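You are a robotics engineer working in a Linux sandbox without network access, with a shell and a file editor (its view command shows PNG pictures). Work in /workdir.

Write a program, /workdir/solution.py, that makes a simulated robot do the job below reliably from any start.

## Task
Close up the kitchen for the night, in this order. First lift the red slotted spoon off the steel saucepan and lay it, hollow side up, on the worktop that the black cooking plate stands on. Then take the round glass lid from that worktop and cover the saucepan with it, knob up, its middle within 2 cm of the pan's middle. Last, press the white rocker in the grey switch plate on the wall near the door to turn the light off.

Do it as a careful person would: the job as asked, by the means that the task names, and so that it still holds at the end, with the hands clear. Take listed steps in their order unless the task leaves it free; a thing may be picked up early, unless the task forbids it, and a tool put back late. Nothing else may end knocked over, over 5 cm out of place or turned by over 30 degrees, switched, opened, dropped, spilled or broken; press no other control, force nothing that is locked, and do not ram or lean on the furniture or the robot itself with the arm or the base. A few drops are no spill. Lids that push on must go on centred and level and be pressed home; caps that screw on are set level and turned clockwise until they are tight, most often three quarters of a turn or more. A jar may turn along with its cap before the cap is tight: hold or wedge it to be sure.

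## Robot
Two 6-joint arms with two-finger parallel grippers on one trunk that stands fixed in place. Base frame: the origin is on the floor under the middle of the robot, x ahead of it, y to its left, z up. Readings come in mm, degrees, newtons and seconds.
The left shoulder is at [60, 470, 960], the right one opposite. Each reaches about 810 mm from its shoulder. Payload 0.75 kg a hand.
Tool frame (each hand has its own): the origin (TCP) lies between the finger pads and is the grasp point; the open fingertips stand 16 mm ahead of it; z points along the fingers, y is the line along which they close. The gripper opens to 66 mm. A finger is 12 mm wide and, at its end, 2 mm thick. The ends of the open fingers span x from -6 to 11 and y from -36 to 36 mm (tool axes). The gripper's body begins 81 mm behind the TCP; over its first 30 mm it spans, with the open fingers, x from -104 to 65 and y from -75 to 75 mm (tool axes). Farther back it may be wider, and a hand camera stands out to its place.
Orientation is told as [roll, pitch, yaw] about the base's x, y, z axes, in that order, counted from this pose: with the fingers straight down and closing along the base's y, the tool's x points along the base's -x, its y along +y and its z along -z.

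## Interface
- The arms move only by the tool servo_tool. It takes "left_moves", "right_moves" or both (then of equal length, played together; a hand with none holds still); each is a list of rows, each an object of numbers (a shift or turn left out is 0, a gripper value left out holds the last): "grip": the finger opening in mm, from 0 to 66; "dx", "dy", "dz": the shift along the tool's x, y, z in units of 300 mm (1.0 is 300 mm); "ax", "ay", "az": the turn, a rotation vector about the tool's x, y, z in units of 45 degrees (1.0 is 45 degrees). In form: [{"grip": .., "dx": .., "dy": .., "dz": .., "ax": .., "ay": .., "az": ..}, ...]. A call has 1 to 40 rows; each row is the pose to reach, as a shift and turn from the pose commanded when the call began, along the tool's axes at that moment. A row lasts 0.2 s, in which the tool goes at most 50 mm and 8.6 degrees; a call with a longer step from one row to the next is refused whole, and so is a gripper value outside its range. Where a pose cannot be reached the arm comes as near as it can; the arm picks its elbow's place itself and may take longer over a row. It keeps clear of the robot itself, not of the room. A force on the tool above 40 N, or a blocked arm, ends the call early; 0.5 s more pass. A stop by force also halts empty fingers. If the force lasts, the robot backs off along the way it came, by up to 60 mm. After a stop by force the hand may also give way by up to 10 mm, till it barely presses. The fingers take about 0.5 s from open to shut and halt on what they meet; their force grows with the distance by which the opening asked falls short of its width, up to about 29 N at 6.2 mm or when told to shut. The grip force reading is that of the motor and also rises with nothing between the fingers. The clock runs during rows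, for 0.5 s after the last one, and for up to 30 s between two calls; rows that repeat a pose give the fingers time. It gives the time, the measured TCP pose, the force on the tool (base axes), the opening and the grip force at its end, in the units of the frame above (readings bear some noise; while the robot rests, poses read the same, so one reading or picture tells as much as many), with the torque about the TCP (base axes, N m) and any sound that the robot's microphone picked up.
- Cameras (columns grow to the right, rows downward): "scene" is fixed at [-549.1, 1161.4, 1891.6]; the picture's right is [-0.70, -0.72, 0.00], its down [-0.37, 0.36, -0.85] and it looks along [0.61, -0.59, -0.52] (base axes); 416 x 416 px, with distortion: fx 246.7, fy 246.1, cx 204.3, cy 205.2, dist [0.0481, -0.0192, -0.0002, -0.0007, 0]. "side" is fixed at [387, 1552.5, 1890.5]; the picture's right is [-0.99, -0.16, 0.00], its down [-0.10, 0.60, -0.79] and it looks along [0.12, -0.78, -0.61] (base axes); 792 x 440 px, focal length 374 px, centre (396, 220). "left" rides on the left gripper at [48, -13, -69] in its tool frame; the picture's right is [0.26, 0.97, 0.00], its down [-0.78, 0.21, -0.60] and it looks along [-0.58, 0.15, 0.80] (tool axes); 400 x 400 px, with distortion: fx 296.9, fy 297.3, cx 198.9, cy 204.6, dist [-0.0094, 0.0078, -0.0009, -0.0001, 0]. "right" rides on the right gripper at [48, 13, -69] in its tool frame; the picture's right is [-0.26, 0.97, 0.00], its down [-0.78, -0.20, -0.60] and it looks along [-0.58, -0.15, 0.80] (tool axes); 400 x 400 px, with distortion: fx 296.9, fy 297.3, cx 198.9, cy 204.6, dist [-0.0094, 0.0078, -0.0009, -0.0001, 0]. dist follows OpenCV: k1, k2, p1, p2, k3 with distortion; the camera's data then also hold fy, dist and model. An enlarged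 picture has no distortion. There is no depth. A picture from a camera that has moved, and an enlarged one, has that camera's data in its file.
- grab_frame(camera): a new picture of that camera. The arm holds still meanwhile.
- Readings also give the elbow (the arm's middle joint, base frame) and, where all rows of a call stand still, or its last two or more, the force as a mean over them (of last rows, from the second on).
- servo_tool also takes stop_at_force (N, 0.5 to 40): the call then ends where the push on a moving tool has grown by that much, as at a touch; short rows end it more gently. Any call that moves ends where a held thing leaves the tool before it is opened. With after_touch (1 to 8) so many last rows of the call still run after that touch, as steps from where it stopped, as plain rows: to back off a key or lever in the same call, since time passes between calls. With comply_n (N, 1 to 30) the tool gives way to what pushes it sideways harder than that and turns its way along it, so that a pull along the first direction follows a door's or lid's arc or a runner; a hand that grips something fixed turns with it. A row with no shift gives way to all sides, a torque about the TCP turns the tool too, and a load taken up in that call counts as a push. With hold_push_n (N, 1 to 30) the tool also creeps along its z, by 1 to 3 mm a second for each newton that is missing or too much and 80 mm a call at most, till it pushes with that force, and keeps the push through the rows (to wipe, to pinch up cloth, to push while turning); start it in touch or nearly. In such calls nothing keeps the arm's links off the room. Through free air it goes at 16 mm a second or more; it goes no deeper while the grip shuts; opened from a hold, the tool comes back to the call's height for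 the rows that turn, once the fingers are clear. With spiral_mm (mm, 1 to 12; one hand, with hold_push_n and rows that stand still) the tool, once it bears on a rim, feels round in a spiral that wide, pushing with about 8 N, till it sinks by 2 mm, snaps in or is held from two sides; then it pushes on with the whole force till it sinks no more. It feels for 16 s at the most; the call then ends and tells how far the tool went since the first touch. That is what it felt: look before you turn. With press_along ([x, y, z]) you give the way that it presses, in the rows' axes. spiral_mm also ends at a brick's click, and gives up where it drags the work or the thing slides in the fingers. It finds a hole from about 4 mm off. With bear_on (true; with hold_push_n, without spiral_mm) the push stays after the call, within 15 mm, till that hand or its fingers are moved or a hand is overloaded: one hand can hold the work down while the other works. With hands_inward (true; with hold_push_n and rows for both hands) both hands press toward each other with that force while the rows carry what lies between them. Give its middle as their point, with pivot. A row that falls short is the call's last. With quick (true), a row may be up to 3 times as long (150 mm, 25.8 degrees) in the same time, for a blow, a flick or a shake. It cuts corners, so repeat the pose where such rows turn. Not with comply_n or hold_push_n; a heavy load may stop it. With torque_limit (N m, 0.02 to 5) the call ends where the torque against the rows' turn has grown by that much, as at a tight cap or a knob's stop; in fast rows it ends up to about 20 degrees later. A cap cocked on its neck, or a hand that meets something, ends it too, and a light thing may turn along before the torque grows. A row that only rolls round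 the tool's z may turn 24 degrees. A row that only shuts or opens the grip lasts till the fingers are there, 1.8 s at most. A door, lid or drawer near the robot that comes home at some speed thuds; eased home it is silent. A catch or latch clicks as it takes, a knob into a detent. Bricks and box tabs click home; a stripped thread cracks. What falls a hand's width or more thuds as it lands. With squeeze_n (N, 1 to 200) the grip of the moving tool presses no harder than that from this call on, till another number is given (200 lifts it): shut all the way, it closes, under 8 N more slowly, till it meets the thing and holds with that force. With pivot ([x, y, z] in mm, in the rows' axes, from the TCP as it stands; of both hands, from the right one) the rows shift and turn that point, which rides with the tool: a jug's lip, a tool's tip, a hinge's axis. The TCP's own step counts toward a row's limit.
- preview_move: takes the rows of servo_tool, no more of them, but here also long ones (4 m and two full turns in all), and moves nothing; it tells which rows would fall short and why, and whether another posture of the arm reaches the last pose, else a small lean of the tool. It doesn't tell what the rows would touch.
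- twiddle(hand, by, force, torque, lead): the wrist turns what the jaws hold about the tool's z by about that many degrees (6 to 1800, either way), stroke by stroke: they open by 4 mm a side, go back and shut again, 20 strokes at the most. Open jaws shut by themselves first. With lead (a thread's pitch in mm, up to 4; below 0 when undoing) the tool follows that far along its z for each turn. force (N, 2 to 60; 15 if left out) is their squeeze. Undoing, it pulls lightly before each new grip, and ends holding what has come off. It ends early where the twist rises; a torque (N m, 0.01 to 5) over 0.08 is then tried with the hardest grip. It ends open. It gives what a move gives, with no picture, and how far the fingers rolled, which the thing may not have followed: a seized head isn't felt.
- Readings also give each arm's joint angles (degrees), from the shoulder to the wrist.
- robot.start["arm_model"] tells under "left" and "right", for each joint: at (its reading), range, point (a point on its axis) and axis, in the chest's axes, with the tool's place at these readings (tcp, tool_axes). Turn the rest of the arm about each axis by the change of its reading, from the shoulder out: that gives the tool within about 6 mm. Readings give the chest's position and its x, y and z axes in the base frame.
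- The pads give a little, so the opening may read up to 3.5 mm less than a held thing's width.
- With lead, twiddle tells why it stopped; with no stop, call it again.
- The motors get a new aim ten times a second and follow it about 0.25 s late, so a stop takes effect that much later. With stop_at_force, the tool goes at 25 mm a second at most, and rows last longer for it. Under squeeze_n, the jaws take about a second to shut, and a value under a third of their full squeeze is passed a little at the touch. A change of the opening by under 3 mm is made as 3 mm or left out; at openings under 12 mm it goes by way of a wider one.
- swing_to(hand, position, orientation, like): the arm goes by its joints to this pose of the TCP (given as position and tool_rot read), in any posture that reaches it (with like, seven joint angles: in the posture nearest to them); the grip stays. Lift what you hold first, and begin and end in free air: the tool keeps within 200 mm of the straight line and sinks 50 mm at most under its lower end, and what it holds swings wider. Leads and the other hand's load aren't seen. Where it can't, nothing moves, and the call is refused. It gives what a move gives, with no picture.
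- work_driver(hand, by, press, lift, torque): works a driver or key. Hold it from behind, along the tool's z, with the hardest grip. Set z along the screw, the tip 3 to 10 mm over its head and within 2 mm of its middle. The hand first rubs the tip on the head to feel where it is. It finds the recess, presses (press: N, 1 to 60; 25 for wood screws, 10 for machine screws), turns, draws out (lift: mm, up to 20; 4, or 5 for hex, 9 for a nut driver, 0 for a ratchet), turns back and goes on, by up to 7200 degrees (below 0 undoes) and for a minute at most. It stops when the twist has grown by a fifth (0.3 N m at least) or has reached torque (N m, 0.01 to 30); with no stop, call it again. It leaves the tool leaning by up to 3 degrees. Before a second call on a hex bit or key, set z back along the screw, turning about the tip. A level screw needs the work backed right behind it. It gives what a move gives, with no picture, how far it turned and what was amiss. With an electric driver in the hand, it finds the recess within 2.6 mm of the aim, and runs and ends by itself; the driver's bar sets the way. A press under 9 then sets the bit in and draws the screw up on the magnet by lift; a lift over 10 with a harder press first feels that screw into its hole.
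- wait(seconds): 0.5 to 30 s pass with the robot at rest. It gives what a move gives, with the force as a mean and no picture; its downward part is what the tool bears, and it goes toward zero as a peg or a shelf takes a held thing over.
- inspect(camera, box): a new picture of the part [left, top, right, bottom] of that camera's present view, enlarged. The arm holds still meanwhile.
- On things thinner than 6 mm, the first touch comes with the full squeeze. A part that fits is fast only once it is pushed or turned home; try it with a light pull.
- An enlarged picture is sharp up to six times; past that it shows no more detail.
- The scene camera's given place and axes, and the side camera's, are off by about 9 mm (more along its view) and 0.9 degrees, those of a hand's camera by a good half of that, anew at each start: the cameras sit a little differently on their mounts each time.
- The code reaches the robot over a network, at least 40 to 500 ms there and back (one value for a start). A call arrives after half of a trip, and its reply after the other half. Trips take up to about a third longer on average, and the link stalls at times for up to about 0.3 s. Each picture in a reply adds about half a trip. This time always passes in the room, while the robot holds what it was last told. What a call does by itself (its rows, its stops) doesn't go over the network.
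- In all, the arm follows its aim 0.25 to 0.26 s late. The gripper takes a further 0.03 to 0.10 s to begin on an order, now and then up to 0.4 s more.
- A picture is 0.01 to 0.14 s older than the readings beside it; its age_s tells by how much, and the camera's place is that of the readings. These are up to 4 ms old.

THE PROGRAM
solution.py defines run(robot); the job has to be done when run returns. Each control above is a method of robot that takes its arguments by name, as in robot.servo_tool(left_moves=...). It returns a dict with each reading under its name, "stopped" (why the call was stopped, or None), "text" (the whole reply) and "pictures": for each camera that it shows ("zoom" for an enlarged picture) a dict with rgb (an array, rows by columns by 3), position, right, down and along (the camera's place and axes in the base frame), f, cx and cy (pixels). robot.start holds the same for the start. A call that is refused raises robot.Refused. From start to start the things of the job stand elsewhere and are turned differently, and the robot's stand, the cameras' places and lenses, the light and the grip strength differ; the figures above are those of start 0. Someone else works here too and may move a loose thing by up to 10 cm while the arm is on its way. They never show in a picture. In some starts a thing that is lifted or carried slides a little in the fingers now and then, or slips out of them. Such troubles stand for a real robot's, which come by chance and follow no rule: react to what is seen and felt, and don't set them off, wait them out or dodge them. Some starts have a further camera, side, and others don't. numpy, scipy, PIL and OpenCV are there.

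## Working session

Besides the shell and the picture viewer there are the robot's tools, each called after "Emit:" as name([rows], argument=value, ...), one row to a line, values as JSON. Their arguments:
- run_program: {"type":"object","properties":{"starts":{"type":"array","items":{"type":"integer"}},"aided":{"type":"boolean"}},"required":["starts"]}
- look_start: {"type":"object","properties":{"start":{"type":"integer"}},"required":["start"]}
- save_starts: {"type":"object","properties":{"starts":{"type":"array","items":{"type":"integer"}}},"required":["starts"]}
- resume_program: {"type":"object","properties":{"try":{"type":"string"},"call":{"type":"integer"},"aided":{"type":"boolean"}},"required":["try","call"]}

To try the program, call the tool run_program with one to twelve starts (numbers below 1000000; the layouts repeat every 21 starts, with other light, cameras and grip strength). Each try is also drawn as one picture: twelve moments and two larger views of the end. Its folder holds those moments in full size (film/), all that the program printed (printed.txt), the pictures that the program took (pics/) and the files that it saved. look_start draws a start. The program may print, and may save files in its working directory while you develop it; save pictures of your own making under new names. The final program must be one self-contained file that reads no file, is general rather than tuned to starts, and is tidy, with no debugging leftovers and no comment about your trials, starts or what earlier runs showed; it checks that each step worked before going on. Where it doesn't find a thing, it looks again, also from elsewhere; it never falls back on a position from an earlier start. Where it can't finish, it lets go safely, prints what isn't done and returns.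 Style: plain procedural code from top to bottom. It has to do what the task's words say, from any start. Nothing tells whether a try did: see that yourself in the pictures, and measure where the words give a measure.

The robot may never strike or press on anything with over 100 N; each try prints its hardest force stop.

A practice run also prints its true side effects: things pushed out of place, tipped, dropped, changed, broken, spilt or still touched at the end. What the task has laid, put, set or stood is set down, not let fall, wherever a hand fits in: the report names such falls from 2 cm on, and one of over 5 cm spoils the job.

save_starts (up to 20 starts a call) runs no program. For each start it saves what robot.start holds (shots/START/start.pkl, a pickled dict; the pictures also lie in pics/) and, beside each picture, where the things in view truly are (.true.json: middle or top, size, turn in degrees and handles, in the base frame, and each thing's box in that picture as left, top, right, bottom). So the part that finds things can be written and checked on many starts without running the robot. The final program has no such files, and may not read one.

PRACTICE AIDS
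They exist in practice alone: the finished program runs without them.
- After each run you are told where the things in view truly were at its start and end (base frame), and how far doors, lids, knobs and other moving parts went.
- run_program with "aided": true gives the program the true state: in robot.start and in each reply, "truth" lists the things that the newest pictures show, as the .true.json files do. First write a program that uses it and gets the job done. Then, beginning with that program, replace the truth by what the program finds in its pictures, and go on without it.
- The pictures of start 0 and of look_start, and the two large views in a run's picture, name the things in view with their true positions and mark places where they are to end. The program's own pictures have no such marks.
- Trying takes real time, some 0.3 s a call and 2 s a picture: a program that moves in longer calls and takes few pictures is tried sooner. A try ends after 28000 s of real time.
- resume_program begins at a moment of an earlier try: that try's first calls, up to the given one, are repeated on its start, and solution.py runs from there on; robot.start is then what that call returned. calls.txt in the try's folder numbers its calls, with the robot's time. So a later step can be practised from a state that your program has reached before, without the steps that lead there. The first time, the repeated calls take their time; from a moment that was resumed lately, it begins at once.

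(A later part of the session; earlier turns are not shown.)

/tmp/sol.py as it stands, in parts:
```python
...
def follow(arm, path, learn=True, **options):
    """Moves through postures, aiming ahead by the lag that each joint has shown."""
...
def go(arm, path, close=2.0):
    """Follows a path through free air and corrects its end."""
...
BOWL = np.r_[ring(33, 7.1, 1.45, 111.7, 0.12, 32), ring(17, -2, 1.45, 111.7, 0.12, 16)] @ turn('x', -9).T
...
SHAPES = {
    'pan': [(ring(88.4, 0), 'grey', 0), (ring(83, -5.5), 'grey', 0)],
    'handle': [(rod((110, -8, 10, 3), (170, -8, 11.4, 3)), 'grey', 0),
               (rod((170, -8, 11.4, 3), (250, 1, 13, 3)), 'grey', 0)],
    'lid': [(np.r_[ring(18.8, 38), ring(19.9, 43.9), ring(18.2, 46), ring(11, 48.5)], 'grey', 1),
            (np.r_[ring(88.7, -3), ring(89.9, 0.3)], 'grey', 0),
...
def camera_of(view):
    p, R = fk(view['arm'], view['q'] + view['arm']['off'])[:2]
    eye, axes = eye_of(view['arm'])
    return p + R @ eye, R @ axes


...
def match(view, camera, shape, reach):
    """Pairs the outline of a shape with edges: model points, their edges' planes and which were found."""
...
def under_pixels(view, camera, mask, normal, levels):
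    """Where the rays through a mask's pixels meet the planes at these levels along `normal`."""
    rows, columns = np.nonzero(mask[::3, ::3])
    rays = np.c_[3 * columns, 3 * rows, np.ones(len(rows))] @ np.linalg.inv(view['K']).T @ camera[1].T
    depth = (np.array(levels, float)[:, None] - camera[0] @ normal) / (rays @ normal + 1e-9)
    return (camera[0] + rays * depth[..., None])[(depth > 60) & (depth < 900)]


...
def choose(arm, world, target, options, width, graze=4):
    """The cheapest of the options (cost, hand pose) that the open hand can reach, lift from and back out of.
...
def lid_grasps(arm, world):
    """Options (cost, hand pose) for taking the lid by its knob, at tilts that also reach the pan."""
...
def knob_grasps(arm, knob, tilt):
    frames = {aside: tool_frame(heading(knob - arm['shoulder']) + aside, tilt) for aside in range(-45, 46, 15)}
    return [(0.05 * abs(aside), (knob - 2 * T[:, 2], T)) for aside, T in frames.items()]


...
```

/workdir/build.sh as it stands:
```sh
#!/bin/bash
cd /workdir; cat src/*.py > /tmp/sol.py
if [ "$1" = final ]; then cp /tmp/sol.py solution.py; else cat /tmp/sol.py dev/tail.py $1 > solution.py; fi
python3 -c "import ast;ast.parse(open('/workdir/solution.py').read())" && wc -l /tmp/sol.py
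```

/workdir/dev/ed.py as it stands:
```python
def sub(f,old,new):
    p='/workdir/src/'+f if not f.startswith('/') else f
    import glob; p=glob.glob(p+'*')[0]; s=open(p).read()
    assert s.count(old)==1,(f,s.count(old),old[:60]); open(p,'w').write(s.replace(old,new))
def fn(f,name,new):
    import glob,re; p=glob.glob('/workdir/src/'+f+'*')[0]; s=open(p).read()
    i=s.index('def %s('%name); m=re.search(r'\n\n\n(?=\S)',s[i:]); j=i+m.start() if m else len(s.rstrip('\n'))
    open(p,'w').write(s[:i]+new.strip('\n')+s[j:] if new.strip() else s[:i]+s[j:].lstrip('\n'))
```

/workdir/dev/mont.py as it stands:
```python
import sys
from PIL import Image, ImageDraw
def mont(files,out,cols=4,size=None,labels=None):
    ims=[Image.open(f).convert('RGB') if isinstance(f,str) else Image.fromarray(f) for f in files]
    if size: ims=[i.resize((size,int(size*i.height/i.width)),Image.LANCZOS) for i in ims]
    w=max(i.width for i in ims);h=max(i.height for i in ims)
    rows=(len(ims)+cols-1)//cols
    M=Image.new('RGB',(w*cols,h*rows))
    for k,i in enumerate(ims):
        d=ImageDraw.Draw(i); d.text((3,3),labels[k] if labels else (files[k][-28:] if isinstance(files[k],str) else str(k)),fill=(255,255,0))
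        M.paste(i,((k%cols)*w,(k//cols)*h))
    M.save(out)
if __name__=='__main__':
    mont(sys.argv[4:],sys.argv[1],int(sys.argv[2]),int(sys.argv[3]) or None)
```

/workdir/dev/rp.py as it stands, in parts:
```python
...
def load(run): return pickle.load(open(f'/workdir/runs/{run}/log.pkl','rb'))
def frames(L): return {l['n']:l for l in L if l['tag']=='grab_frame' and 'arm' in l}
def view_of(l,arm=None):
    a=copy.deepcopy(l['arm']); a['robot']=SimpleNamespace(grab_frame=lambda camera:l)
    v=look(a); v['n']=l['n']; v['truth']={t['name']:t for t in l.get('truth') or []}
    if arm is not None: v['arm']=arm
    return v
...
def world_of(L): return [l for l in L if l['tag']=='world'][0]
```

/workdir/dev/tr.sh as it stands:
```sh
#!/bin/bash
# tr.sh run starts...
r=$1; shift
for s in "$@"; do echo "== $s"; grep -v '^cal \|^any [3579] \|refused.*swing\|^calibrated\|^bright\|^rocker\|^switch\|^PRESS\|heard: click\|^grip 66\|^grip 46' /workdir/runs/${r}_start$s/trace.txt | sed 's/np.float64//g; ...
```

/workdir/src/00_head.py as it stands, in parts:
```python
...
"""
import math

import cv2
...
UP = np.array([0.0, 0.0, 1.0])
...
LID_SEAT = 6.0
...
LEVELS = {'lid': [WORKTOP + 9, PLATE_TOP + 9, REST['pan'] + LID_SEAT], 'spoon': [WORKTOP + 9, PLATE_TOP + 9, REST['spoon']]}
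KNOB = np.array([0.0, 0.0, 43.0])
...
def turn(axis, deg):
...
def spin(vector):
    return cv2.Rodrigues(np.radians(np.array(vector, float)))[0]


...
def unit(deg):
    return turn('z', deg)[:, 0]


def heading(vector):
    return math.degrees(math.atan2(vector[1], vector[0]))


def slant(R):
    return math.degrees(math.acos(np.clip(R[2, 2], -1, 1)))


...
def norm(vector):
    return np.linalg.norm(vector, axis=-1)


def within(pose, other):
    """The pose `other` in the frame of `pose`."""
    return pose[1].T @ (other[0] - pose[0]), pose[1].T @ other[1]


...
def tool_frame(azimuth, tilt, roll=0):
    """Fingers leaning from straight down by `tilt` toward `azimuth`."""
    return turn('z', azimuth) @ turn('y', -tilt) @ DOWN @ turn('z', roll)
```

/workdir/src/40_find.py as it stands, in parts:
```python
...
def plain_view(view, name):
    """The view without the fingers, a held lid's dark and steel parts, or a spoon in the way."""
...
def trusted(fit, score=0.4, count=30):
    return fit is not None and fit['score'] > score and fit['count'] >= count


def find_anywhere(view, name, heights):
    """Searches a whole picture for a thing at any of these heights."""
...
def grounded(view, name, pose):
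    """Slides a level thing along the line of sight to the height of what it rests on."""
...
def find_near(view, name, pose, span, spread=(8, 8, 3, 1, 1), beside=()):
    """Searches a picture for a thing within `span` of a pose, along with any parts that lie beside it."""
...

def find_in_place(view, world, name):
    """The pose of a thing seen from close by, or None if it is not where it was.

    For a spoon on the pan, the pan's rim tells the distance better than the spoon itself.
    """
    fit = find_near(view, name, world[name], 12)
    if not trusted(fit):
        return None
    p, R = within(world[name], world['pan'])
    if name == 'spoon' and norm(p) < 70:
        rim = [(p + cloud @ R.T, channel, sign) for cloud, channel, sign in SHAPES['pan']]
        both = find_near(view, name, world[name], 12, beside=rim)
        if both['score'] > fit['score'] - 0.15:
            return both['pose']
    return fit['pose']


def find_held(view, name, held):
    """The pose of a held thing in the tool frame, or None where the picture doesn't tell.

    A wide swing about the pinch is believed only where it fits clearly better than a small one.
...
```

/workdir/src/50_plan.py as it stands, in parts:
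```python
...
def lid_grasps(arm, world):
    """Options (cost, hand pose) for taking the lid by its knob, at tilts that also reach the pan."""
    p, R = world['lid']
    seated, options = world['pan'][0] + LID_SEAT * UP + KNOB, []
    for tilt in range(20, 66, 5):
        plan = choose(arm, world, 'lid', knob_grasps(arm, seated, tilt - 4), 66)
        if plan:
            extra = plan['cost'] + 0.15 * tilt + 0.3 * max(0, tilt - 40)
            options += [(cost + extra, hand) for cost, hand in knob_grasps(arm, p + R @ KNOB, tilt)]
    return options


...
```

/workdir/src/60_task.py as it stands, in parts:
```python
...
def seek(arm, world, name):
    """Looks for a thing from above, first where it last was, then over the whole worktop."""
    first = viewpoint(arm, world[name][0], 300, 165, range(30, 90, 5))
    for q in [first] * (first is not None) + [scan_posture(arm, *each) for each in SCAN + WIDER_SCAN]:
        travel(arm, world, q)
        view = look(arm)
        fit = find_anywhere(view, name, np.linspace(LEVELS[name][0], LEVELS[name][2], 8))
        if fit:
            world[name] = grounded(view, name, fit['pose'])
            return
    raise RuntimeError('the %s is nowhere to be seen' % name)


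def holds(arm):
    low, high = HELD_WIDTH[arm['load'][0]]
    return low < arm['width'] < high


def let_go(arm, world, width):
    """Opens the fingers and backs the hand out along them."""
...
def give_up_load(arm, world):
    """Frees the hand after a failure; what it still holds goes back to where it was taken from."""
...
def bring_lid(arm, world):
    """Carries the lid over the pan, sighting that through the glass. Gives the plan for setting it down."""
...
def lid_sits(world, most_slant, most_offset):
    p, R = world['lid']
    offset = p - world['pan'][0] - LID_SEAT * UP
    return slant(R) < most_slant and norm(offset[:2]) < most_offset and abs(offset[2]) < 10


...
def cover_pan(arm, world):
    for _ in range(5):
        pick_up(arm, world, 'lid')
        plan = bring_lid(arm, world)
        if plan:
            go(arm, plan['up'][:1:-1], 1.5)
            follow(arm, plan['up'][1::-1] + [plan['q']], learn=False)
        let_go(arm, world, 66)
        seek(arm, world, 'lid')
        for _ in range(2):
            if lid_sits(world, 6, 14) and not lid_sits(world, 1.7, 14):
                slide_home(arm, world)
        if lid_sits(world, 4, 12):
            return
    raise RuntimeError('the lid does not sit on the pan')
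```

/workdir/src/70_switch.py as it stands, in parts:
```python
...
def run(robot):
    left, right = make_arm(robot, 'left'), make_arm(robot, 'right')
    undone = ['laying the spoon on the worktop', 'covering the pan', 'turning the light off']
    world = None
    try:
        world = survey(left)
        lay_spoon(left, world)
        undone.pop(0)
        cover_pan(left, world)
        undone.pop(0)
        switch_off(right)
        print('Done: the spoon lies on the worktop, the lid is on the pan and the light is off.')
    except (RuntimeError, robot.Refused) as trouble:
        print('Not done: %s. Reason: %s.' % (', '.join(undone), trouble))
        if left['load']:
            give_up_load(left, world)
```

```bash
cd /workdir && cp -r src /tmp/src_before_tilt && cat dev/ed.py && cat > /tmp/e1.py <<'EOF'
exec(open('/workdir/dev/ed.py').read())
fn('40','find_anywhere','''def find_anywhere(view, name, heights, tilts=()):
    """Searches a whole picture for a thing at any of these heights; a lid may also lean by any of these tilts."""
    view, camera = plain_view(view, name), camera_of(view)
    if name == 'lid':
        about, seeds = KNOB, ~view['hidden'] & (view['grey'] < np.median(view['grey']))
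        turns = [np.eye(3)] + [spin(tilt * unit(axis)) for tilt in tilts for axis in range(0, 360, 30)]
        spread = [30, 30, 20, 5, 5, 0.01]
    else:
        about, seeds = BOWL[:32].mean(0), cv2.GaussianBlur(view['red'], (0, 0), 5) > 0.35
        turns = [turn('z', yaw) for yaw in range(0, 360, 4)]
        spread = [30, 30, 20, 10, 5, 10]
    places = under_pixels(view, camera, seeds, UP, np.array(heights) + about[2])
    fit = best_fit(view, camera, SHAPES[name], places, turns, spread, about)
    return fit if trusted(fit, 0.47, 45) and fit['score'] * fit['count'] > 32 else None
''')
EOF
python3 /tmp/e1.py && cat > /tmp/t1.py <<'EOF'
exec(open('/workdir/dev/rp.py').read())
import re
_bf=best_fit; last={}
def best_fit(*a,**k):
    last['f']=_bf(*a,**k); return last['f']
H=np.linspace(LEVELS['lid'][0], LEVELS['lid'][2], 8)
for run,ns in (('026_start123',[69,73,75,77,83,97,105,133,139]),('026_start124',[59,63,65,67,71])):
    L=load(run); F=frames(L)
    for n in ns:
        v=view_of(F[n]); t=v['truth'].get('saucepan lid',{})
        out=[]
        for tilts in ((),(14,28)):
            t0=time.time(); r=find_anywhere(v,'lid',H,tilts); f=last['f']
            out.append('sc%.2f n%d %s sl%.0f dir%.0f %s %.1fs'%(f['score'],f['count'],f['pose'][0],slant(f['pose'][1]),heading(f['pose'][1][:,2]),'OK' if r else '-',time.time()-t0))
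        print(run[-3:],n,' | '.join(out),t.get('centre'),t.get('tilt'))
EOF
python3 /tmp/t1.py; W=150 dev/tr.sh 026 126 128 129 | grep -A40 'DROP' | grep -v '^choose\|^grip\|^world\|^near.*spoon\|^held.*spoon\|SPOON\|any.*spoon' | head -90
```

```text
def sub(f,old,new):
    p='/workdir/src/'+f if not f.startswith('/') else f
    import glob; p=glob.glob(p+'*')[0]; s=open(p).read()
    assert s.count(old)==1,(f,s.count(old),old[:60]); open(p,'w').write(s.replace(old,new))
def fn(f,name,new):
    import glob,re; p=glob.glob('/workdir/src/'+f+'*')[0]; s=open(p).read()
    i=s.index('def %s('%name); m=re.search(r'\n\n\n(?=\S)',s[i:]); j=i+m.start() if m else len(s.rstrip('\n'))
    open(p,'w').write(s[:i]+new.strip('\n')+s[j:] if new.strip() else s[:i]+s[j:].lstrip('\n'))
123 69 sc0.44 n24 [606.7 632.2 946.2] sl3 dir-89 - 0.4s | sc0.44 n30 [608.3 630.5 938.9] sl11 dir-4 - 8.2s [460.0, 720.0, 970.0] 25
123 73 sc0.27 n31 [ 370.3  343.8 1016.9] sl2 dir-138 - 0.4s | sc0.41 n95 [ 516.8  449.  1055.7] sl24 dir151 - 9.0s [460.0, 720.0, 970.0] 25
123 75 sc0.41 n89 [ 522.   444.3 1064.1] sl1 dir-21 - 0.4s | sc0.45 n25 [469.2 724.2 933.1] sl34 dir112 - 8.9s [460.0, 720.0, 970.0] 25
123 77 sc0.65 n53 [456.1 735.3 944.6] sl8 dir82 OK 0.4s | sc0.85 n100 [457.2 722.3 946.7] sl27 dir91 OK 8.6s [460.0, 720.0, 970.0] 25
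123 83 sc0.50 n54 [458.6 736.5 939.5] sl4 dir71 - 0.3s | sc0.66 n89 [456.4 720.6 947.4] sl29 dir87 OK 8.1s [460.0, 720.0, 970.0] 25
123 97 sc0.51 n58 [455.7 734.3 941.9] sl7 dir65 - 0.4s | sc0.72 n124 [455.6 722.1 949.5] sl25 dir89 OK 9.1s [460.0, 720.0, 970.0] 25
123 105 sc0.55 n55 [457.8 738.8 937.6] sl3 dir102 - 0.4s | sc0.81 n102 [456.7 721.8 946.6] sl28 dir90 OK 9.0s [460.0, 720.0, 970.0] 25
123 133 sc0.57 n49 [456.7 739.6 936.2] sl3 dir59 - 0.4s | sc0.86 n103 [457.2 722.5 946.5] sl27 dir91 OK 9.0s [460.0, 720.0, 970.0] 25
123 139 sc0.56 n35 [457.7 733.6 924.4] sl9 dir92 - 0.4s | sc0.75 n82 [454.9 725.6 948.6] sl25 dir90 OK 9.8s [460.0, 720.0, 970.0] 25
124 59 sc0.33 n67 [ 599.2  529.1 1057.1] sl2 dir-66 - 0.4s | sc0.38 n37 [481.1 425.6 953.2] sl29 dir-21 - 9.1s [718.0, 818.0, 943.0] 148
124 63 sc0.40 n119 [ 603.   542.  1064.8] sl0 dir13 - 0.4s | sc0.40 n85 [ 596.   531.6 1057.3] sl14 dir-144 - 8.6s [718.0, 818.0, 943.0] 148
124 65 sc0.27 n26 [ 652.5  839.9 1049.5] sl2 dir87 - 0.4s | sc0.48 n55 [704.3 832.9 992.2] sl28 dir89 - 8.9s [718.0, 818.0, 943.0] 148
124 67 sc0.41 n36 [ 614.3  815.4 1047.9] sl2 dir-89 - 0.4s | sc0.43 n27 [689.1 788.7 985. ] sl11 dir37 - 8.5s [718.0, 818.0, 943.0] 148
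124 71 sc0.36 n34 [749.4 869.9 943.3] sl5 dir111 - 0.4s | sc0.59 n48 [722.8 845.5 975.2] sl32 dir92 - 8.8s [718.0, 818.0, 943.0] 148
!! call DROP after 374 at [ 534.7 816.9 1179.2] [543.0, 797.0, 939.0] tilt 0 yaw 58.0
any 62 lid sc0.35 n79 [1 3 4] p[ 648.3 457.7 1052.1] sl2.0 - true [543. 797. 919.] 0.4s
any 64 lid sc0.34 n43 [3 2 3] p[526.4 439.1 962.6] sl3.7 - true [543. 797. 919.] 0.4s
any 66 lid sc0.69 n63 [7 7 6] p[536.8 802.2 920.1] sl2.8 OK true [543. 797. 919.] 0.4s
LID BAD [-117. 335.2 -145.6] slant 2.8 true [-117. 341. -145.] 0
near 69 lid 12 sc0.63 n130 [5 5 5] p[540.3 804.2 914.3] sl3.4 d [ 3.3 1.5 -4.7] true [543. 797. 919.]
held 76 lid sc0.74 n188 [8 6 6 7] p[30. 0.5 31. ] sl140.5 w 37.1 change [ 2.3 2.8 -0.9] [ 3.8 0.5 -0.1] slant now 1.6 true tilt 1
 !! call 77 stopped in row 5 (left hand): the held thing left the tool; the commanded pose is now the measured one []
any 83 lid sc0.33 n44 [5 2 2] p[ 488.1 530.6 1005.2] sl3.7 - true [545. 800. 919.] 0.4s
any 85 lid sc0.32 n37 [3 2 2] p[528. 438.3 960.1] sl2.4 - true [545. 800. 919.] 0.4s
any 87 lid sc0.72 n68 [7 6 6] p[539.1 805. 918.7] sl2.9 OK true [545. 800. 919.] 0.4s
LID BAD [-114.9 337.4 -145.6] slant 2.9 true [-115. 344. -145.] 0
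near 92 lid 12 sc0.62 n128 [5 4 6] p[541.3 805.7 914.6] sl3.6 d [ 2.2 0.8 -4.4] true [545. 800. 919.]
held 99 lid sc0.76 n191 [9 6 6 7] p[27.5 0.7 32.8] sl140.4 w 37.7 change [3.1 3.3 0.4] [ 3.6 0.9 -0. ] slant now 1.6 true tilt 1
held 104 lid sc0.74 n192 [9 6 6 8] p[28.2 0.7 32.2] sl142.4 w 37.1 change [ 0.7 0. -0.6] [ 1.2 -1.6 0. ] slant now 1.0 true tilt 1
near 104 pan 12 sc0.78 n131 [8 9] p[ 653.7 467.3 1067. ] sl0.1 d [-0.3 -0.2 2.4] true [ 660. 456. 1064.]
held 106 lid sc0.72 n189 [9 6 6 8] p[28.1 0.7 32.2] sl142.3 w 37.1 change [-0. 0. 0.] [-0. 0. -0.] slant now 0.2 true tilt 1
near 106 pan 12 sc0.79 n138 [9 9] p[ 654. 467.3 1067. ] sl0.1 d [ 0.3 0. -0. ] true [ 660. 456. 1064.]
any 115 lid sc0.84 n193 [8 8 8] p[ 653.8 467.9 1068.6] sl0.2 OK true [ 659. 457. 1070.] 0.4s
LID OK [-0.8 0.9 3. ] slant 0.2 true [-1. 0. 6.] 0
== 128
--
!! call DROP after 475 at [ 540.2 695.2 1179.4] [537.0, 748.0, 950.0] tilt 8 yaw -117.0
any 66 lid sc0.37 n39 [4 2 2] p[471.6 506.4 939.2] sl3.0 - true [537. 748. 930.] 0.4s
any 68 lid sc0.27 n32 [4 1 1] p[ 496.2 474.4 1069. ] sl4.4 - true [537. 748. 930.] 0.4s
any 70 lid sc0.68 n66 [8 5 6] p[536.5 748.8 927.5] sl4.0 OK true [537. 748. 930.] 0.4s
LID BAD [ -72.9 320.9 -145.3] slant 4.0 true [ -75. 318. -134.] 8
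near 75 lid 12 sc0.56 n105 [7 2 4] p[540.4 752.8 925.9] sl5.1 d [1.9 0.9 6.9] true [537. 748. 930.]
held 80 lid sc0.48 n134 [8 6 5 2] p[34.2 -4.4 26. ] sl133.8 w 36.7 change [ 6.2 -0.3 -8.8] [-4.4 1.7 0.4] slant now 10.9 true tilt 9
 !! call 81 stopped in row 5 (left hand): the held thing left the tool; the commanded pose is now the measured one []
any 87 lid sc0.34 n35 [2 2 2] p[471.6 507.2 949.2] sl4.4 - true [550. 754. 928.] 0.5s
any 89 lid sc0.27 n37 [4 2 1] p[ 498. 473.1 1062.4] sl4.2 - true [550. 754. 928.] 0.4s
any 91 lid sc0.77 n62 [8 7 6] p[549.2 753.3 924.7] sl6.0 OK true [550. 754. 928.] 0.4s
LID BAD [ -62.2 322.4 -139.6] slant 6.0 true [ -62. 324. -136.] 7
near 96 lid 12 sc0.73 n152 [8 6 5] p[547.9 752. 928.5] sl6.3 d [-1.3 -1.3 3.8] true [550. 754. 928.]
held 103 lid sc0.69 n156 [9 6 4 5] p[28.4 -2.2 31.4] sl136.0 w 38.2 change [-0.2 -0.6 0.3] [1.1 0.3 0. ] slant now 6.7 true tilt 7
held 105 lid sc0.75 n181 [9 6 5 8] p[28.3 -2.2 31.7] sl136.2 w 38.2 change [-0.1 0. 0.3] [ 0.1 -0.1 -0. ] slant now 0.9 true tilt 0
near 105 pan 12 sc0.74 n106 [9 9] p[ 611.7 431.4 1066.6] sl0.1 d [0.3 0.4 2.3] true [ 612. 430. 1064.]
any 114 lid sc0.85 n207 [9 8 8] p[ 612.6 431.2 1068.1] sl0.5 OK true [ 612. 431. 1070.] 0.4s
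LID OK [0.3 0.3 3.4] slant 0.5 true [0. 1. 6.] 0
== 129
--
!! call DROP after 452 at [ 567.2 722.6 1176.3] [558.0, 700.0, 949.0] tilt 8 yaw -36.0
any 73 lid sc0.51 n104 [1 5 8] p[ 655.7 482.7 1068.1] sl1.5 OK true [558. 700. 929.] 0.4s
LID BAD [-13. 2.2 5.4] slant 1.5 true [-103.2 211.4 -135. ] 8
near 77 lid 12 sc0.58 n106 [1 5 6] p[ 654.1 477.1 1065.5] sl3.4 d [ 0.4 -6.1 -4.5] true [558. 700. 929.]
any 86 lid sc0.46 n107 [0 3 8] p[ 655.5 483.3 1068.5] sl0.7 - true [558. 700. 929.] 0.4s
any 90 lid sc0.33 n36 [2 1 3] p[771.5 444.7 961.3] sl7.8 - true [558. 700. 929.] 0.4s
any 92 lid sc0.73 n73 [5 4 5] p[562.5 692.5 942.4] sl2.8 OK true [558. 700. 929.] 0.4s
near 95 lid 12 sc0.48 n104 [4 1 7] p[554.1 683.3 936.9] sl3.1 d [-8.4 -9.2 -5.5] true [558. 700. 929.]
 !! call 100 stopped in row 6 (left hand): the held thing left the tool; the commanded pose is now the measured one []
any 106 lid sc0.64 n78 [6 4 6] p[578.4 702.3 923.3] sl3.5 OK true [569. 706. 929.] 0.4s
near 110 lid 12 sc0.38 n107 [2 5 4] p[581.4 686.9 921.6] sl2.3 d [ -0.6 -15.9 2.6] true [569. 706. 929.]
any 113 lid sc0.63 n81 [7 3 5] p[574.1 702.9 928.2] sl4.0 OK true [569. 706. 929.] 0.4s
near 116 lid 12 sc0.40 n86 [3 4 3] p[593.3 702.8 920.4] sl2.1 d [12.5 -0.5 1.4] true [569. 706. 929.]
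any 119 lid sc0.68 n92 [7 5 6] p[576.5 700.4 925. ] sl3.9 OK true [569. 706. 929.] 0.4s
near 122 lid 12 sc0.56 n128 [8 4 5] p[575.3 699.3 927.3] sl4.1 d [-5.6 -1.3 8.3] true [569. 706. 929.]
held 129 lid sc0.72 n166 [7 6 7 5] p[30.2 -4.1 31.1] sl137.3 w 38.4 change [ 1. -3.5 -1.4] [-3. -2.7 -0.1] slant now 5.9 true tilt 6
held 133 lid sc0.79 n192 [9 6 6 8] p[29.3 -3.8 33.2] sl137.5 w 38.4 change [-0.9 0.3 2.1] [ 0.2 -0.1 0. ] slant now 0.6 true tilt 0
near 133 pan 12 sc0.75 n144 [9 9] p[ 667.5 480.7 1066.7] sl0.2 d [ 0.8 -0.2 2.1] true [ 661.2 488.6 1064. ]
any 143 lid sc0.72 n147 [7 7 7] p[ 666.8 481.2 1067.5] sl1.1 OK true [ 661. 488. 1070.] 0.4s
LID OK [-3.6 1.1 3.3] slant 1.1 true [-1.2 -0.6 6. ] 0
```

```bash
cd /workdir && cat > /tmp/t2.py <<'EOF'
import re,glob,numpy as np
rows=[]
for f in sorted(glob.glob('/workdir/runs/0[12]*_start*/trace.txt')):
    for l in open(f):
        m=re.match(r'any (\d+) (\w+) sc([\d.]+) n(\d+) \[([\d ]+)\] p\[(.*?)\] sl([\d.]+) OK true \[(.*?)\]',l)
        if m:
            p=np.array(m[6].split(),float); t=np.array(m[8].split(),float)
            rows.append((m[2],int(m[5].split()[0]),float(m[3]),int(m[4]),np.linalg.norm(p-t),f[14:-10],int(m[1])))
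for name in ('lid','spoon'):
    r=[x for x in rows if x[0]==name]
    print(name,len(r),'good',np.bincount([x[1] for x in r if x[4]<70]),'bad',[(x[1],x[2],x[3],round(x[4]),x[5],x[6]) for x in r if x[4]>=70][:20])
    print([(x[1],x[2],x[3],round(x[4]),x[5],x[6]) for x in r if x[4]<70 and x[1]<4][:20])
EOF
python3 /tmp/t2.py
```

```text
lid 209 good [ 0  0  0  9  6 15 23 44 97 14] bad [(1, 0.51, 104, 276, '026_start129', 73)]
[(3, 0.8, 91, 50, '012_start0', 9), (3, 0.79, 79, 37, '020_start9', 9), (3, 0.76, 85, 42, '021_start13', 9), (3, 0.82, 84, 43, '023_start16', 9), (3, 0.78, 94, 52, '024_start105', 9), (3, 0.74, 80, 41, '025_start118', 9), (3, 0.73, 89, 16, '025_start118', 49), (3, 0.8, 85, 42, '026_start121', 9), (3, 0.8, 92, 35, '026_start128', 9)]
spoon 190 good [  5   2   1   1   1   6  12  26 120  16] bad []
[(0, 0.78, 55, 9, '013_start2', 5), (0, 0.84, 58, 27, '013_start3', 5), (0, 0.78, 55, 11, '019_start2', 5), (0, 0.87, 60, 16, '024_start108', 5), (3, 0.66, 63, 37, '025_start115', 5), (2, 0.82, 63, 24, '025_start115', 44), (1, 0.85, 73, 13, '025_start116', 41), (1, 0.86, 49, 9, '025_start117', 40), (0, 0.87, 54, 13, '026_start129', 5)]
```

```bash
cd /workdir && cat > /tmp/e2.py <<'EOF'
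exec(open('/workdir/dev/ed.py').read())
fn('40','find_anywhere','''def find_anywhere(view, name, heights, tilts=()):
    """Searches a whole picture for a thing at any of these heights; a lid may also lean by any of these tilts."""
    view, camera = plain_view(view, name), camera_of(view)
    if name == 'lid':
        about, seeds = KNOB, ~view['hidden'] & (view['grey'] < np.median(view['grey']))
        turns, spread = [np.eye(3)], [30, 30, 20, 5, 5, 0.01]
    else:
        about, seeds = BOWL[:32].mean(0), cv2.GaussianBlur(view['red'], (0, 0), 5) > 0.35
        turns, spread = [turn('z', yaw) for yaw in range(0, 360, 4)], [30, 30, 20, 10, 5, 10]
    places = under_pixels(view, camera, seeds, UP, np.array(heights) + about[2])
    fit = best_fit(view, camera, SHAPES[name], places, turns, spread, about)
    if fit and name == 'lid':
        # Without its knob, a lid looks just like the open pan.
        if fit['shares'][0] < 0.25:
            return None
        if tilts and fit['score'] < 0.8:
            turns = [spin(tilt * unit(axis)) for tilt in tilts for axis in range(0, 360, 30)]
            places = places[norm(places - fit['pose'][0] - KNOB) < 45]
            leaning = best_fit(view, camera, SHAPES[name], places, turns, spread, about)
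            fit = leaning if trusted(leaning, fit['score'] + 0.06) else fit
    return fit if trusted(fit, 0.47, 45) and fit['score'] * fit['count'] > 32 else None
''')
sub('60',"np.linspace(LEVELS[name][0], LEVELS[name][2], 8))","np.linspace(LEVELS[name][0], LEVELS[name][2], 8), (8, 16, 24, 32))")
sub('60',"""        plan = bring_lid(arm, world)
        if plan:
            go(arm, plan['up'][:1:-1], 1.5)
            follow(arm, plan['up'][1::-1] + [plan['q']], learn=False)
        let_go(arm, world, 66)
        seek(arm, world, 'lid')
        for _ in range(2):
""","""        plan = bring_lid(arm, world)
        if plan:
            go(arm, plan['up'][:1:-1], 1.5)
            follow(arm, plan['up'][1::-1] + [plan['q']], learn=False)
        laid = holds(arm)
        let_go(arm, world, 66)
        seek(arm, world, 'lid')
        for _ in range(2):
""")
sub('60',"        if lid_sits(world, 4, 12):","        if laid and lid_sits(world, 4, 12):")
sub('50',"""            options += [(cost + extra, hand) for cost, hand in knob_grasps(arm, p + R @ KNOB, tilt)]""",
"""            options += [(cost + extra, hand) for cost, hand in knob_grasps(arm, p + R @ KNOB, tilt, lean)]""")
sub('50',"""    seated, options = world['pan'][0] + LID_SEAT * UP + KNOB, []
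""","""    lean = R if slant(R) > 5 else np.eye(3)
    seated, options = world['pan'][0] + LID_SEAT * UP + KNOB, []
""")
sub('50',"knob_grasps(arm, seated, tilt - 4), 66)","knob_grasps(arm, seated, tilt - 4, np.eye(3)), 66)")
fn('50','knob_grasps','''def knob_grasps(arm, knob, tilt, lean):
    frames = {aside: lean @ tool_frame(heading(knob - arm['shoulder']) + aside, tilt) for aside in range(-45, 46, 15)}
    return [(0.05 * abs(aside), (knob - 2 * T[:, 2], T)) for aside, T in frames.items()]
''')
EOF
python3 /tmp/e2.py && cat > /tmp/t1.py <<'EOF'
exec(open('/workdir/dev/rp.py').read())
H=np.linspace(LEVELS['lid'][0], LEVELS['lid'][2], 8)
for run,ns in (('026_start123',[69,75,77,83,97,105,133,139]),('026_start124',[63,65,67,71]),('026_start126',[66,87,115]),('026_start128',[70,91,114]),('026_start129',[73,86,92,106,113,119,143])):
    L=load(run); F=frames(L)
    for n in ns:
        v=view_of(F[n]); t=v['truth'].get('saucepan lid',{})
        out=[]
        for tilts in ((),(8,16,24,32)):
            t0=time.time(); f=find_anywhere(v,'lid',H,tilts)
            out.append('-' if not f else 'sc%.2f n%d %s sl%.0f dir%.0f %.1fs'%(f['score'],f['count'],f['pose'][0],slant(f['pose'][1]),heading(f['pose'][1][:,2]),time.time()-t0))
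        print(run[-3:],n,' | '.join(out),t.get('centre'),t.get('tilt'))
    if run.endswith('123'):
        W=world_of(L); w=W['world']; arm=F[77]['arm']; w['lid']=find_anywhere(view_of(F[77]),'lid',H,(8,16,24,32))['pose']
        w['spoon']=(np.array([339,605,919.]),turn('z',-88))
        pl=choose(arm,w,'lid',lid_grasps(arm,w),66); print('plan',pl and (pl['q'].round(),pl['cost']))
EOF
python3 /tmp/t1.py
```

```text
123 69 - | - [460.0, 720.0, 970.0] 25
123 75 - | - [460.0, 720.0, 970.0] 25
123 77 sc0.65 n53 [456.1 735.3 944.6] sl8 dir82 0.4s | sc0.83 n108 [457.  723.3 947.5] sl25 dir90 0.7s [460.0, 720.0, 970.0] 25
123 83 - | sc0.71 n124 [456.1 722.3 948.9] sl25 dir89 0.6s [460.0, 720.0, 970.0] 25
123 97 - | sc0.72 n124 [455.6 722.1 949.4] sl25 dir89 0.6s [460.0, 720.0, 970.0] 25
123 105 - | sc0.81 n116 [456.5 723.6 947.9] sl25 dir89 0.7s [460.0, 720.0, 970.0] 25
123 133 - | sc0.84 n111 [457.  723.5 947.5] sl25 dir90 0.6s [460.0, 720.0, 970.0] 25
123 139 - | sc0.74 n83 [455.  725.6 947.8] sl25 dir90 0.7s [460.0, 720.0, 970.0] 25
plan (array([-43.,  22.,   0.,  76.,  21.,  80.,  -8.]), np.float64(3.457546522328069))
124 63 - | - [718.0, 818.0, 943.0] 148
124 65 - | - [718.0, 818.0, 943.0] 148
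124 67 - | - [718.0, 818.0, 943.0] 148
124 71 - | - [718.0, 818.0, 943.0] 148
126 66 sc0.69 n63 [536.8 802.2 920.1] sl3 dir105 0.4s | sc0.69 n63 [536.8 802.2 920.1] sl3 dir105 0.5s [543.0, 797.0, 939.0] 0
126 87 sc0.72 n68 [539.1 805.  918.7] sl3 dir107 0.4s | sc0.72 n68 [539.1 805.  918.7] sl3 dir107 0.5s [545.0, 800.0, 939.0] 0
126 115 sc0.84 n193 [ 653.8  467.9 1068.6] sl0 dir12 0.4s | sc0.84 n193 [ 653.8  467.9 1068.6] sl0 dir12 0.4s [659.0, 457.0, 1090.0] 0
128 70 sc0.68 n66 [536.5 748.8 927.5] sl4 dir97 0.4s | sc0.68 n66 [536.5 748.8 927.5] sl4 dir97 0.7s [537.0, 748.0, 950.0] 8
128 91 sc0.77 n62 [549.2 753.3 924.7] sl6 dir81 0.5s | sc0.77 n62 [549.2 753.3 924.7] sl6 dir81 0.7s [550.0, 754.0, 948.0] 7
128 114 sc0.85 n207 [ 612.6  431.2 1068.1] sl1 dir-69 0.5s | sc0.85 n207 [ 612.6  431.2 1068.1] sl1 dir-69 0.5s [612.0, 431.0, 1090.0] 0
129 73 - | - [558.0, 700.0, 949.0] 8
129 86 - | - [558.0, 700.0, 949.0] 8
129 92 sc0.73 n73 [562.5 692.5 942.4] sl3 dir74 0.4s | sc0.84 n115 [567.8 692.3 925.7] sl7 dir89 0.6s [558.0, 700.0, 949.0] 8
129 106 sc0.64 n78 [578.4 702.3 923.3] sl3 dir-16 0.4s | sc0.74 n116 [579.8 697.  924.2] sl7 dir85 0.5s [569.0, 706.0, 949.0] 7
129 113 sc0.63 n81 [574.1 702.9 928.2] sl4 dir-10 0.3s | sc0.63 n81 [574.1 702.9 928.2] sl4 dir-10 0.6s [569.0, 706.0, 949.0] 7
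129 119 sc0.68 n92 [576.5 700.4 925. ] sl4 dir26 0.4s | sc0.68 n92 [576.5 700.4 925. ] sl4 dir26 0.6s [569.0, 706.0, 949.0] 7
129 143 sc0.72 n147 [ 666.8  481.2 1067.5] sl1 dir-2 0.4s | sc0.72 n147 [ 666.8  481.2 1067.5] sl1 dir-2 0.7s [661.0, 488.0, 1090.0] 0
```

```bash
cd /workdir && cat > /tmp/e3.py <<'EOF'
exec(open('/workdir/dev/ed.py').read())
fn('40','find_in_place','''def find_in_place(view, world, name):
    """The pose of a thing seen from close by, or None if it is not where it was.

    For a spoon on the pan, the pan's rim tells the distance better than the spoon itself.
    """
    fit = find_near(view, name, world[name], 12)
    if not trusted(fit):
        return None
    p, R = within(world[name], world['pan'])
    if name == 'spoon' and norm(p) < 70:
        rim = [(p + cloud @ R.T, channel, sign) for cloud, channel, sign in SHAPES['pan']]
        both = find_near(view, name, world[name], 12, beside=rim)
        if both['score'] > fit['score'] - 0.15:
            return both['pose']
    elif name == 'spoon':
        over = find_near(view, name, (world[name][0], world[name][1] @ turn('x', 180)), 12)
        if trusted(over, fit['score'] + 0.1) and over['shares'][1] > 0.3:
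            raise RuntimeError('the spoon has fallen hollow side down')
    return fit['pose']
''')
sub('70',"""        if left['load']:
            give_up_load(left, world)""","""        if left['load']:
            with contextlib.suppress(RuntimeError, robot.Refused):
                give_up_load(left, world)""")
sub('00',"import math\n","import contextlib\nimport math\n")
EOF
python3 /tmp/e3.py && for s in 111 112 114 115 116 117 118 119; do echo == $s; grep 'DROP\|^near.*spoon\|SPOON' runs/025_start$s/trace.txt | cut -c1-150; done
```

```text
== 111
near 23 spoon 12 sc0.86 n117 [4 5 7] p[ 519.5  447.3 1078.6] sl1.8 d [-6.5  1.   4.4] true [ 531.  441. 1073.]
near 23 spoon 12 sc0.81 n262 [5 5 4 8 7] p[ 525.1  444.5 1074.6] sl1.5 d [-0.9 -1.8  0.5] true [ 531.  441. 1073.]
!! call DROP after 113 at [ 430.3  563.5 1135.3] [220.0, 563.0, 894.0] tilt 21 yaw -7.0
== 112
near 24 spoon 12 sc0.75 n158 [8 2 8] p[ 547.4  541.4 1077.9] sl2.0 d [2.9 0.1 2.1] true [ 551.  539. 1073.]
near 24 spoon 12 sc0.82 n275 [9 0 7 7 8] p[ 546.5  541.8 1077.8] sl2.4 d [1.9 0.6 2. ] true [ 551.  539. 1073.]
!! call DROP after 88 at [ 587.3  530.6 1102.3] [534.0, 569.0, 1078.0] tilt 1 yaw 146.0
near 56 spoon 12 sc0.88 n162 [7 6 9] p[ 514.6  588.4 1073.7] sl18.0 d [ 2.1 -2.2 -2.3] true [ 519.  587. 1069.]
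near 56 spoon 12 sc0.80 n245 [7 5 9 6 3] p[ 513.6  589.1 1070.2] sl15.1 d [ 1.2 -1.5 -5.8] true [ 519.  587. 1069.]
SPOON OK [364.8 800.  919.6] {'name': 'slotted spoon', 'centre': [371.0, 801.0, 922.0], 'size': [324.0, 66.0, 23.0], 'yaw': 80.0, 'tilt': 16, 'foot_to
== 114
near 23 spoon 12 sc0.80 n104 [3 5 8] p[ 551.7  340.5 1078.2] sl2.1 d [-7.2 -0.2  3.4] true [ 565.  352. 1073.]
near 23 spoon 12 sc0.83 n249 [3 4 6 8 7] p[ 560.1  339.6 1075.1] sl2.2 d [ 1.2 -1.1  0.3] true [ 565.  352. 1073.]
!! call DROP after 22 at [ 473.8  348.6 1089.7] [562.0, 350.0, 1078.0] tilt 1 yaw -5.0
== 115
near 23 spoon 12 sc0.79 n114 [5 7 7] p[ 563.7  389.2 1074.1] sl1.7 d [ 8.3 -2.7 -0.9] true [ 565.  380. 1073.]
near 23 spoon 12 sc0.82 n239 [5 5 6 8 7] p[ 555.3  389.6 1076.2] sl1.5 d [-0.1 -2.4  1.2] true [ 565.  380. 1073.]
!! call DROP after 217 at [ 476.6  495.5 1179.2] [624.0, 516.0, 987.0] tilt 0 yaw -12.0
near 48 spoon 12 sc0.82 n130 [4 6 8] p[613.6 523.3 989.2] sl3.5 d [ 7.  -7.1 -0.7] true [624. 516. 982.]
near 60 spoon 12 sc0.77 n108 [3 3 9] p[608.7 525.9 989.6] sl7.8 d [-1.2 -1.1  1.6] true [624. 515. 982.]
SPOON OK [474.  723.5 919.9] {'name': 'slotted spoon', 'centre': [490.0, 717.0, 922.0], 'size': [324.0, 66.0, 23.0], 'yaw': -9.0, 'tilt': 16, 'foot_to
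== 116
near 23 spoon 12 sc0.87 n114 [6 5 7] p[ 611.8  436.2 1075.5] sl1.9 d [4.6 2.8 0.3] true [ 609.  419. 1073.]
near 23 spoon 12 sc0.86 n255 [6 5 7 7 7] p[ 607.9  431.5 1077.8] sl1.2 d [ 0.6 -1.9  2.6] true [ 609.  419. 1073.]
!! call DROP after 84 at [ 525.6  370.5 1134.4] [587.0, 424.0, 1077.0] tilt 1 yaw 48.0
near 47 spoon 12 sc0.82 n142 [5 6 9] p[ 582.   431.4 1077.9] sl1.2 d [-7.5 -4.6 11.1] true [ 587.  424. 1072.]
near 47 spoon 12 sc0.63 n203 [6 4 8 3 5] p[ 579.7  428.6 1078.8] sl2.3 d [-9.8 -7.3 11.9] true [ 587.  424. 1072.]
near 51 spoon 12 sc0.88 n118 [6 6 8] p[ 589.   439.8 1076.4] sl1.6 d [ 7.   8.5 -1.6] true [ 587.  424. 1072.]
near 51 spoon 12 sc0.84 n224 [5 3 8 6 7] p[ 582.7  432.1 1079.3] sl1.3 d [0.7 0.7 1.3] true [ 587.  424. 1072.]
SPOON OK [642.4 640.7 914.9] {'name': 'slotted spoon', 'centre': [648.0, 630.0, 922.0], 'size': [324.0, 66.0, 23.0], 'yaw': 8.0, 'tilt': 0, 'foot_top_
== 117
near 22 spoon 12 sc0.78 n121 [6 5 7] p[ 618.6  363.6 1079.3] sl2.8 d [-4.2 -8.7  4.4] true [ 616.  378. 1073.]
near 22 spoon 12 sc0.81 n273 [6 3 7 7 7] p[ 623.7  371.5 1075.6] sl0.7 d [ 0.9 -0.8  0.7] true [ 616.  378. 1073.]
!! call DROP after 219 at [ 510.5  378.8 1160.9] [534.0, 501.0, 981.0] tilt 15 yaw 50.0
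near 45 spoon 12 sc0.82 n130 [4 5 8] p[541.3 494.2 981.5] sl16.0 d [ 1.  -1.6  2.3] true [534. 501. 976.]
SPOON OK [534.7 625.4 915.6] {'name': 'slotted spoon', 'centre': [526.0, 633.0, 922.0], 'size': [324.0, 66.0, 23.0], 'yaw': 8.0, 'tilt': 0, 'foot_top_
== 118
near 24 spoon 12 sc0.81 n138 [6 6 9] p[ 601.3  438.5 1077.8] sl1.8 d [-2.5 -5.9  2.5] true [ 602.  438. 1073.]
near 24 spoon 12 sc0.78 n267 [7 2 8 7 8] p[ 604.9  444.  1076.9] sl0.7 d [ 1.  -0.5  1.6] true [ 602.  438. 1073.]
!! call DROP after 74 at [ 543.9  371.7 1117.6] [590.0, 438.0, 1077.0] tilt 1 yaw 55.0
near 51 spoon 12 sc0.83 n124 [6 6 8] p[ 589.5  438.4 1078.6] sl1.8 d [-2.2 -6.5  2.1] true [ 590.  438. 1072.]
near 51 spoon 12 sc0.72 n243 [6 1 7 8 7] p[ 592.8  443.9 1078.8] sl1.0 d [ 1.1 -1.   2.3] true [ 590.  438. 1072.]
SPOON OK [568.7 732.6 914.4] {'name': 'slotted spoon', 'centre': [566.0, 729.0, 922.0], 'size': [324.0, 66.0, 23.0], 'yaw': 7.0, 'tilt': 0, 'foot_top_
== 119
near 23 spoon 12 sc0.80 n130 [8 4 7] p[ 604.5  432.4 1075.3] sl4.2 d [0.8 6.8 0.4] true [ 603.  422. 1073.]
near 23 spoon 12 sc0.84 n289 [6 4 7 7 6] p[ 603.5  427.2 1075.5] sl1.3 d [-0.2  1.6  0.6] true [ 603.  422. 1073.]
!! call DROP after 182 at [ 511.   385.  1161.6] [436.0, 651.0, 954.0] tilt 165 yaw 86.0
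near 45 spoon 12 sc0.48 n84 [2 1 6] p[430.3 654.4 929.8] sl5.7 d [-5.6 11.3  6.3] true [436. 651. 949.]
near 47 spoon 12 sc0.48 n85 [3 1 6] p[434.8 659.3 936.5] sl7.8 d [4.6 4.9 6.7] true [436. 651. 949.]
near 60 spoon 12 sc0.29 n53 [0 3 5] p[454.3 640.1 929.9] sl10.2 d [  7.6 -11.8  -3.6] true [434. 652. 949.]
near 64 spoon 12 sc0.52 n111 [7 1 7] p[431.2 663.3 942.9] sl11.5 d [-11.3  11.7   3.8] true [434. 652. 949.]
near 67 spoon 12 sc0.68 n118 [9 2 8] p[433.1 667.6 943.9] sl15.5 d [1.9 4.3 1. ] true [434. 652. 949.]
SPOON OK [477.8 629.2 911. ] {'name': 'slotted spoon', 'centre': [478.0, 629.0, 916.0], 'size': [324.0, 66.0, 23.0], 'yaw': -7.0, 'tilt': 172, 'foot_t
```

```bash
cd /workdir && cat > /tmp/t3.py <<'EOF'
exec(open('/workdir/dev/rp.py').read())
import re
H=np.linspace(LEVELS['spoon'][0], LEVELS['spoon'][2], 8)
for run in ('025_start119','025_start115','025_start117'):
    L=load(run); F=frames(L); w=world_of(L)['world']; drop=False
    for l in L:
        if l['tag']!='say': continue
        t=l['text']
        if 'DROP' in t: drop=True
        if not drop: continue
        m=re.match(r'(any|near) (\d+) spoon',t)
        if not m: continue
        v=view_of(F[int(m[2])])
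        if m[1]=='any':
            f=find_anywhere(v,'spoon',H)
            if f: w['spoon']=grounded(v,'spoon',f['pose']); print(run[-3:],'any',m[2],w['spoon'][0],'%.2f'%f['score'],'sl %.0f'%slant(w['spoon'][1]))
        else:
            fit=find_near(v,'spoon',w['spoon'],12); over=find_near(v,'spoon',(w['spoon'][0],w['spoon'][1]@turn('x',180)),12)
            print(run[-3:],'near',m[2],'up %.2f'%fit['score'],fit['shares'],'over %.2f'%over['score'],over['shares'],over['count'])
            if trusted(fit): w['spoon']=fit['pose']
EOF
python3 /tmp/t3.py
```

```text
119 any 41 [435.9 643.3 923.5] 0.80 sl 6
119 near 45 up 0.46 [0.3 0.2 0.6] over 0.39 [0.3 0.1 0.7] 89
119 near 47 up 0.47 [0.4 0.1 0.7] over 0.69 [0.6 0.7 0.7] 125
119 any 57 [445.9 652.2 934.7] 0.72 sl 7
119 near 60 up 0.28 [0.  0.4 0.6] over 0.43 [0.  0.6 0.7] 89
119 any 62 [444.7 652.  935.4] 0.69 sl 8
119 near 64 up 0.31 [0.  0.4 0.7] over 0.40 [0.  0.6 0.6] 68
119 near 67 up 0.47 [0.4 0.2 0.6] over 0.75 [0.8 0.3 0.5] 94
119 any 84 [472.9 629.3 919. ] 0.90 sl 4
115 any 44 [609.1 529.3 984. ] 0.82 sl 7
115 near 48 up 0.79 [0.5 0.5 0.9] over 0.69 [0.3 0.3 0.9] 95
115 any 58 [610.5 526.1 984. ] 0.77 sl 7
115 near 60 up 0.75 [0.3 0.4 0.9] over 0.56 [0.6 0.1 0.8] 106
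115 any 74 [474.2 723.4 919. ] 0.92 sl 19
117 any 40 [535.7 497.7 984. ] 0.90 sl 14
117 near 45 up 0.78 [0.4 0.6 0.8] over 0.64 [0.4 0.1 0.8] 113
117 any 64 [532.3 625.5 919. ] 0.97 sl 3
```

```bash
cd /workdir && ./build.sh && awk 'length > 120 {print FILENAME": "FNR": "length}' src/*.py; python3 -m pyflakes /tmp/sol.py 2>&1 | head; grep -n "^def " /tmp/sol.py | sed 's/.*def //; s/(.*//' | while read f; do c=$(grep -c "\b$f\b" /tmp/sol.py); [ $c -lt 2 ] && echo unused $f; done; grep -o "^[A-Z_]* =" /tmp/sol.py | sed 's/ =//' | while read f; do c=$(grep -c "\b$f\b" /tmp/sol.py); [ $c -lt 2 ] && echo unused $f; done
```

```text
1339 /tmp/sol.py
src/00_head.py: 22: 124
src/20_shapes.py: 39: 121
src/20_shapes.py: 46: 124
src/30_see.py: 13: 121
src/40_find.py: 100: 122
python3.13: No module named pyflakes
unused run
```

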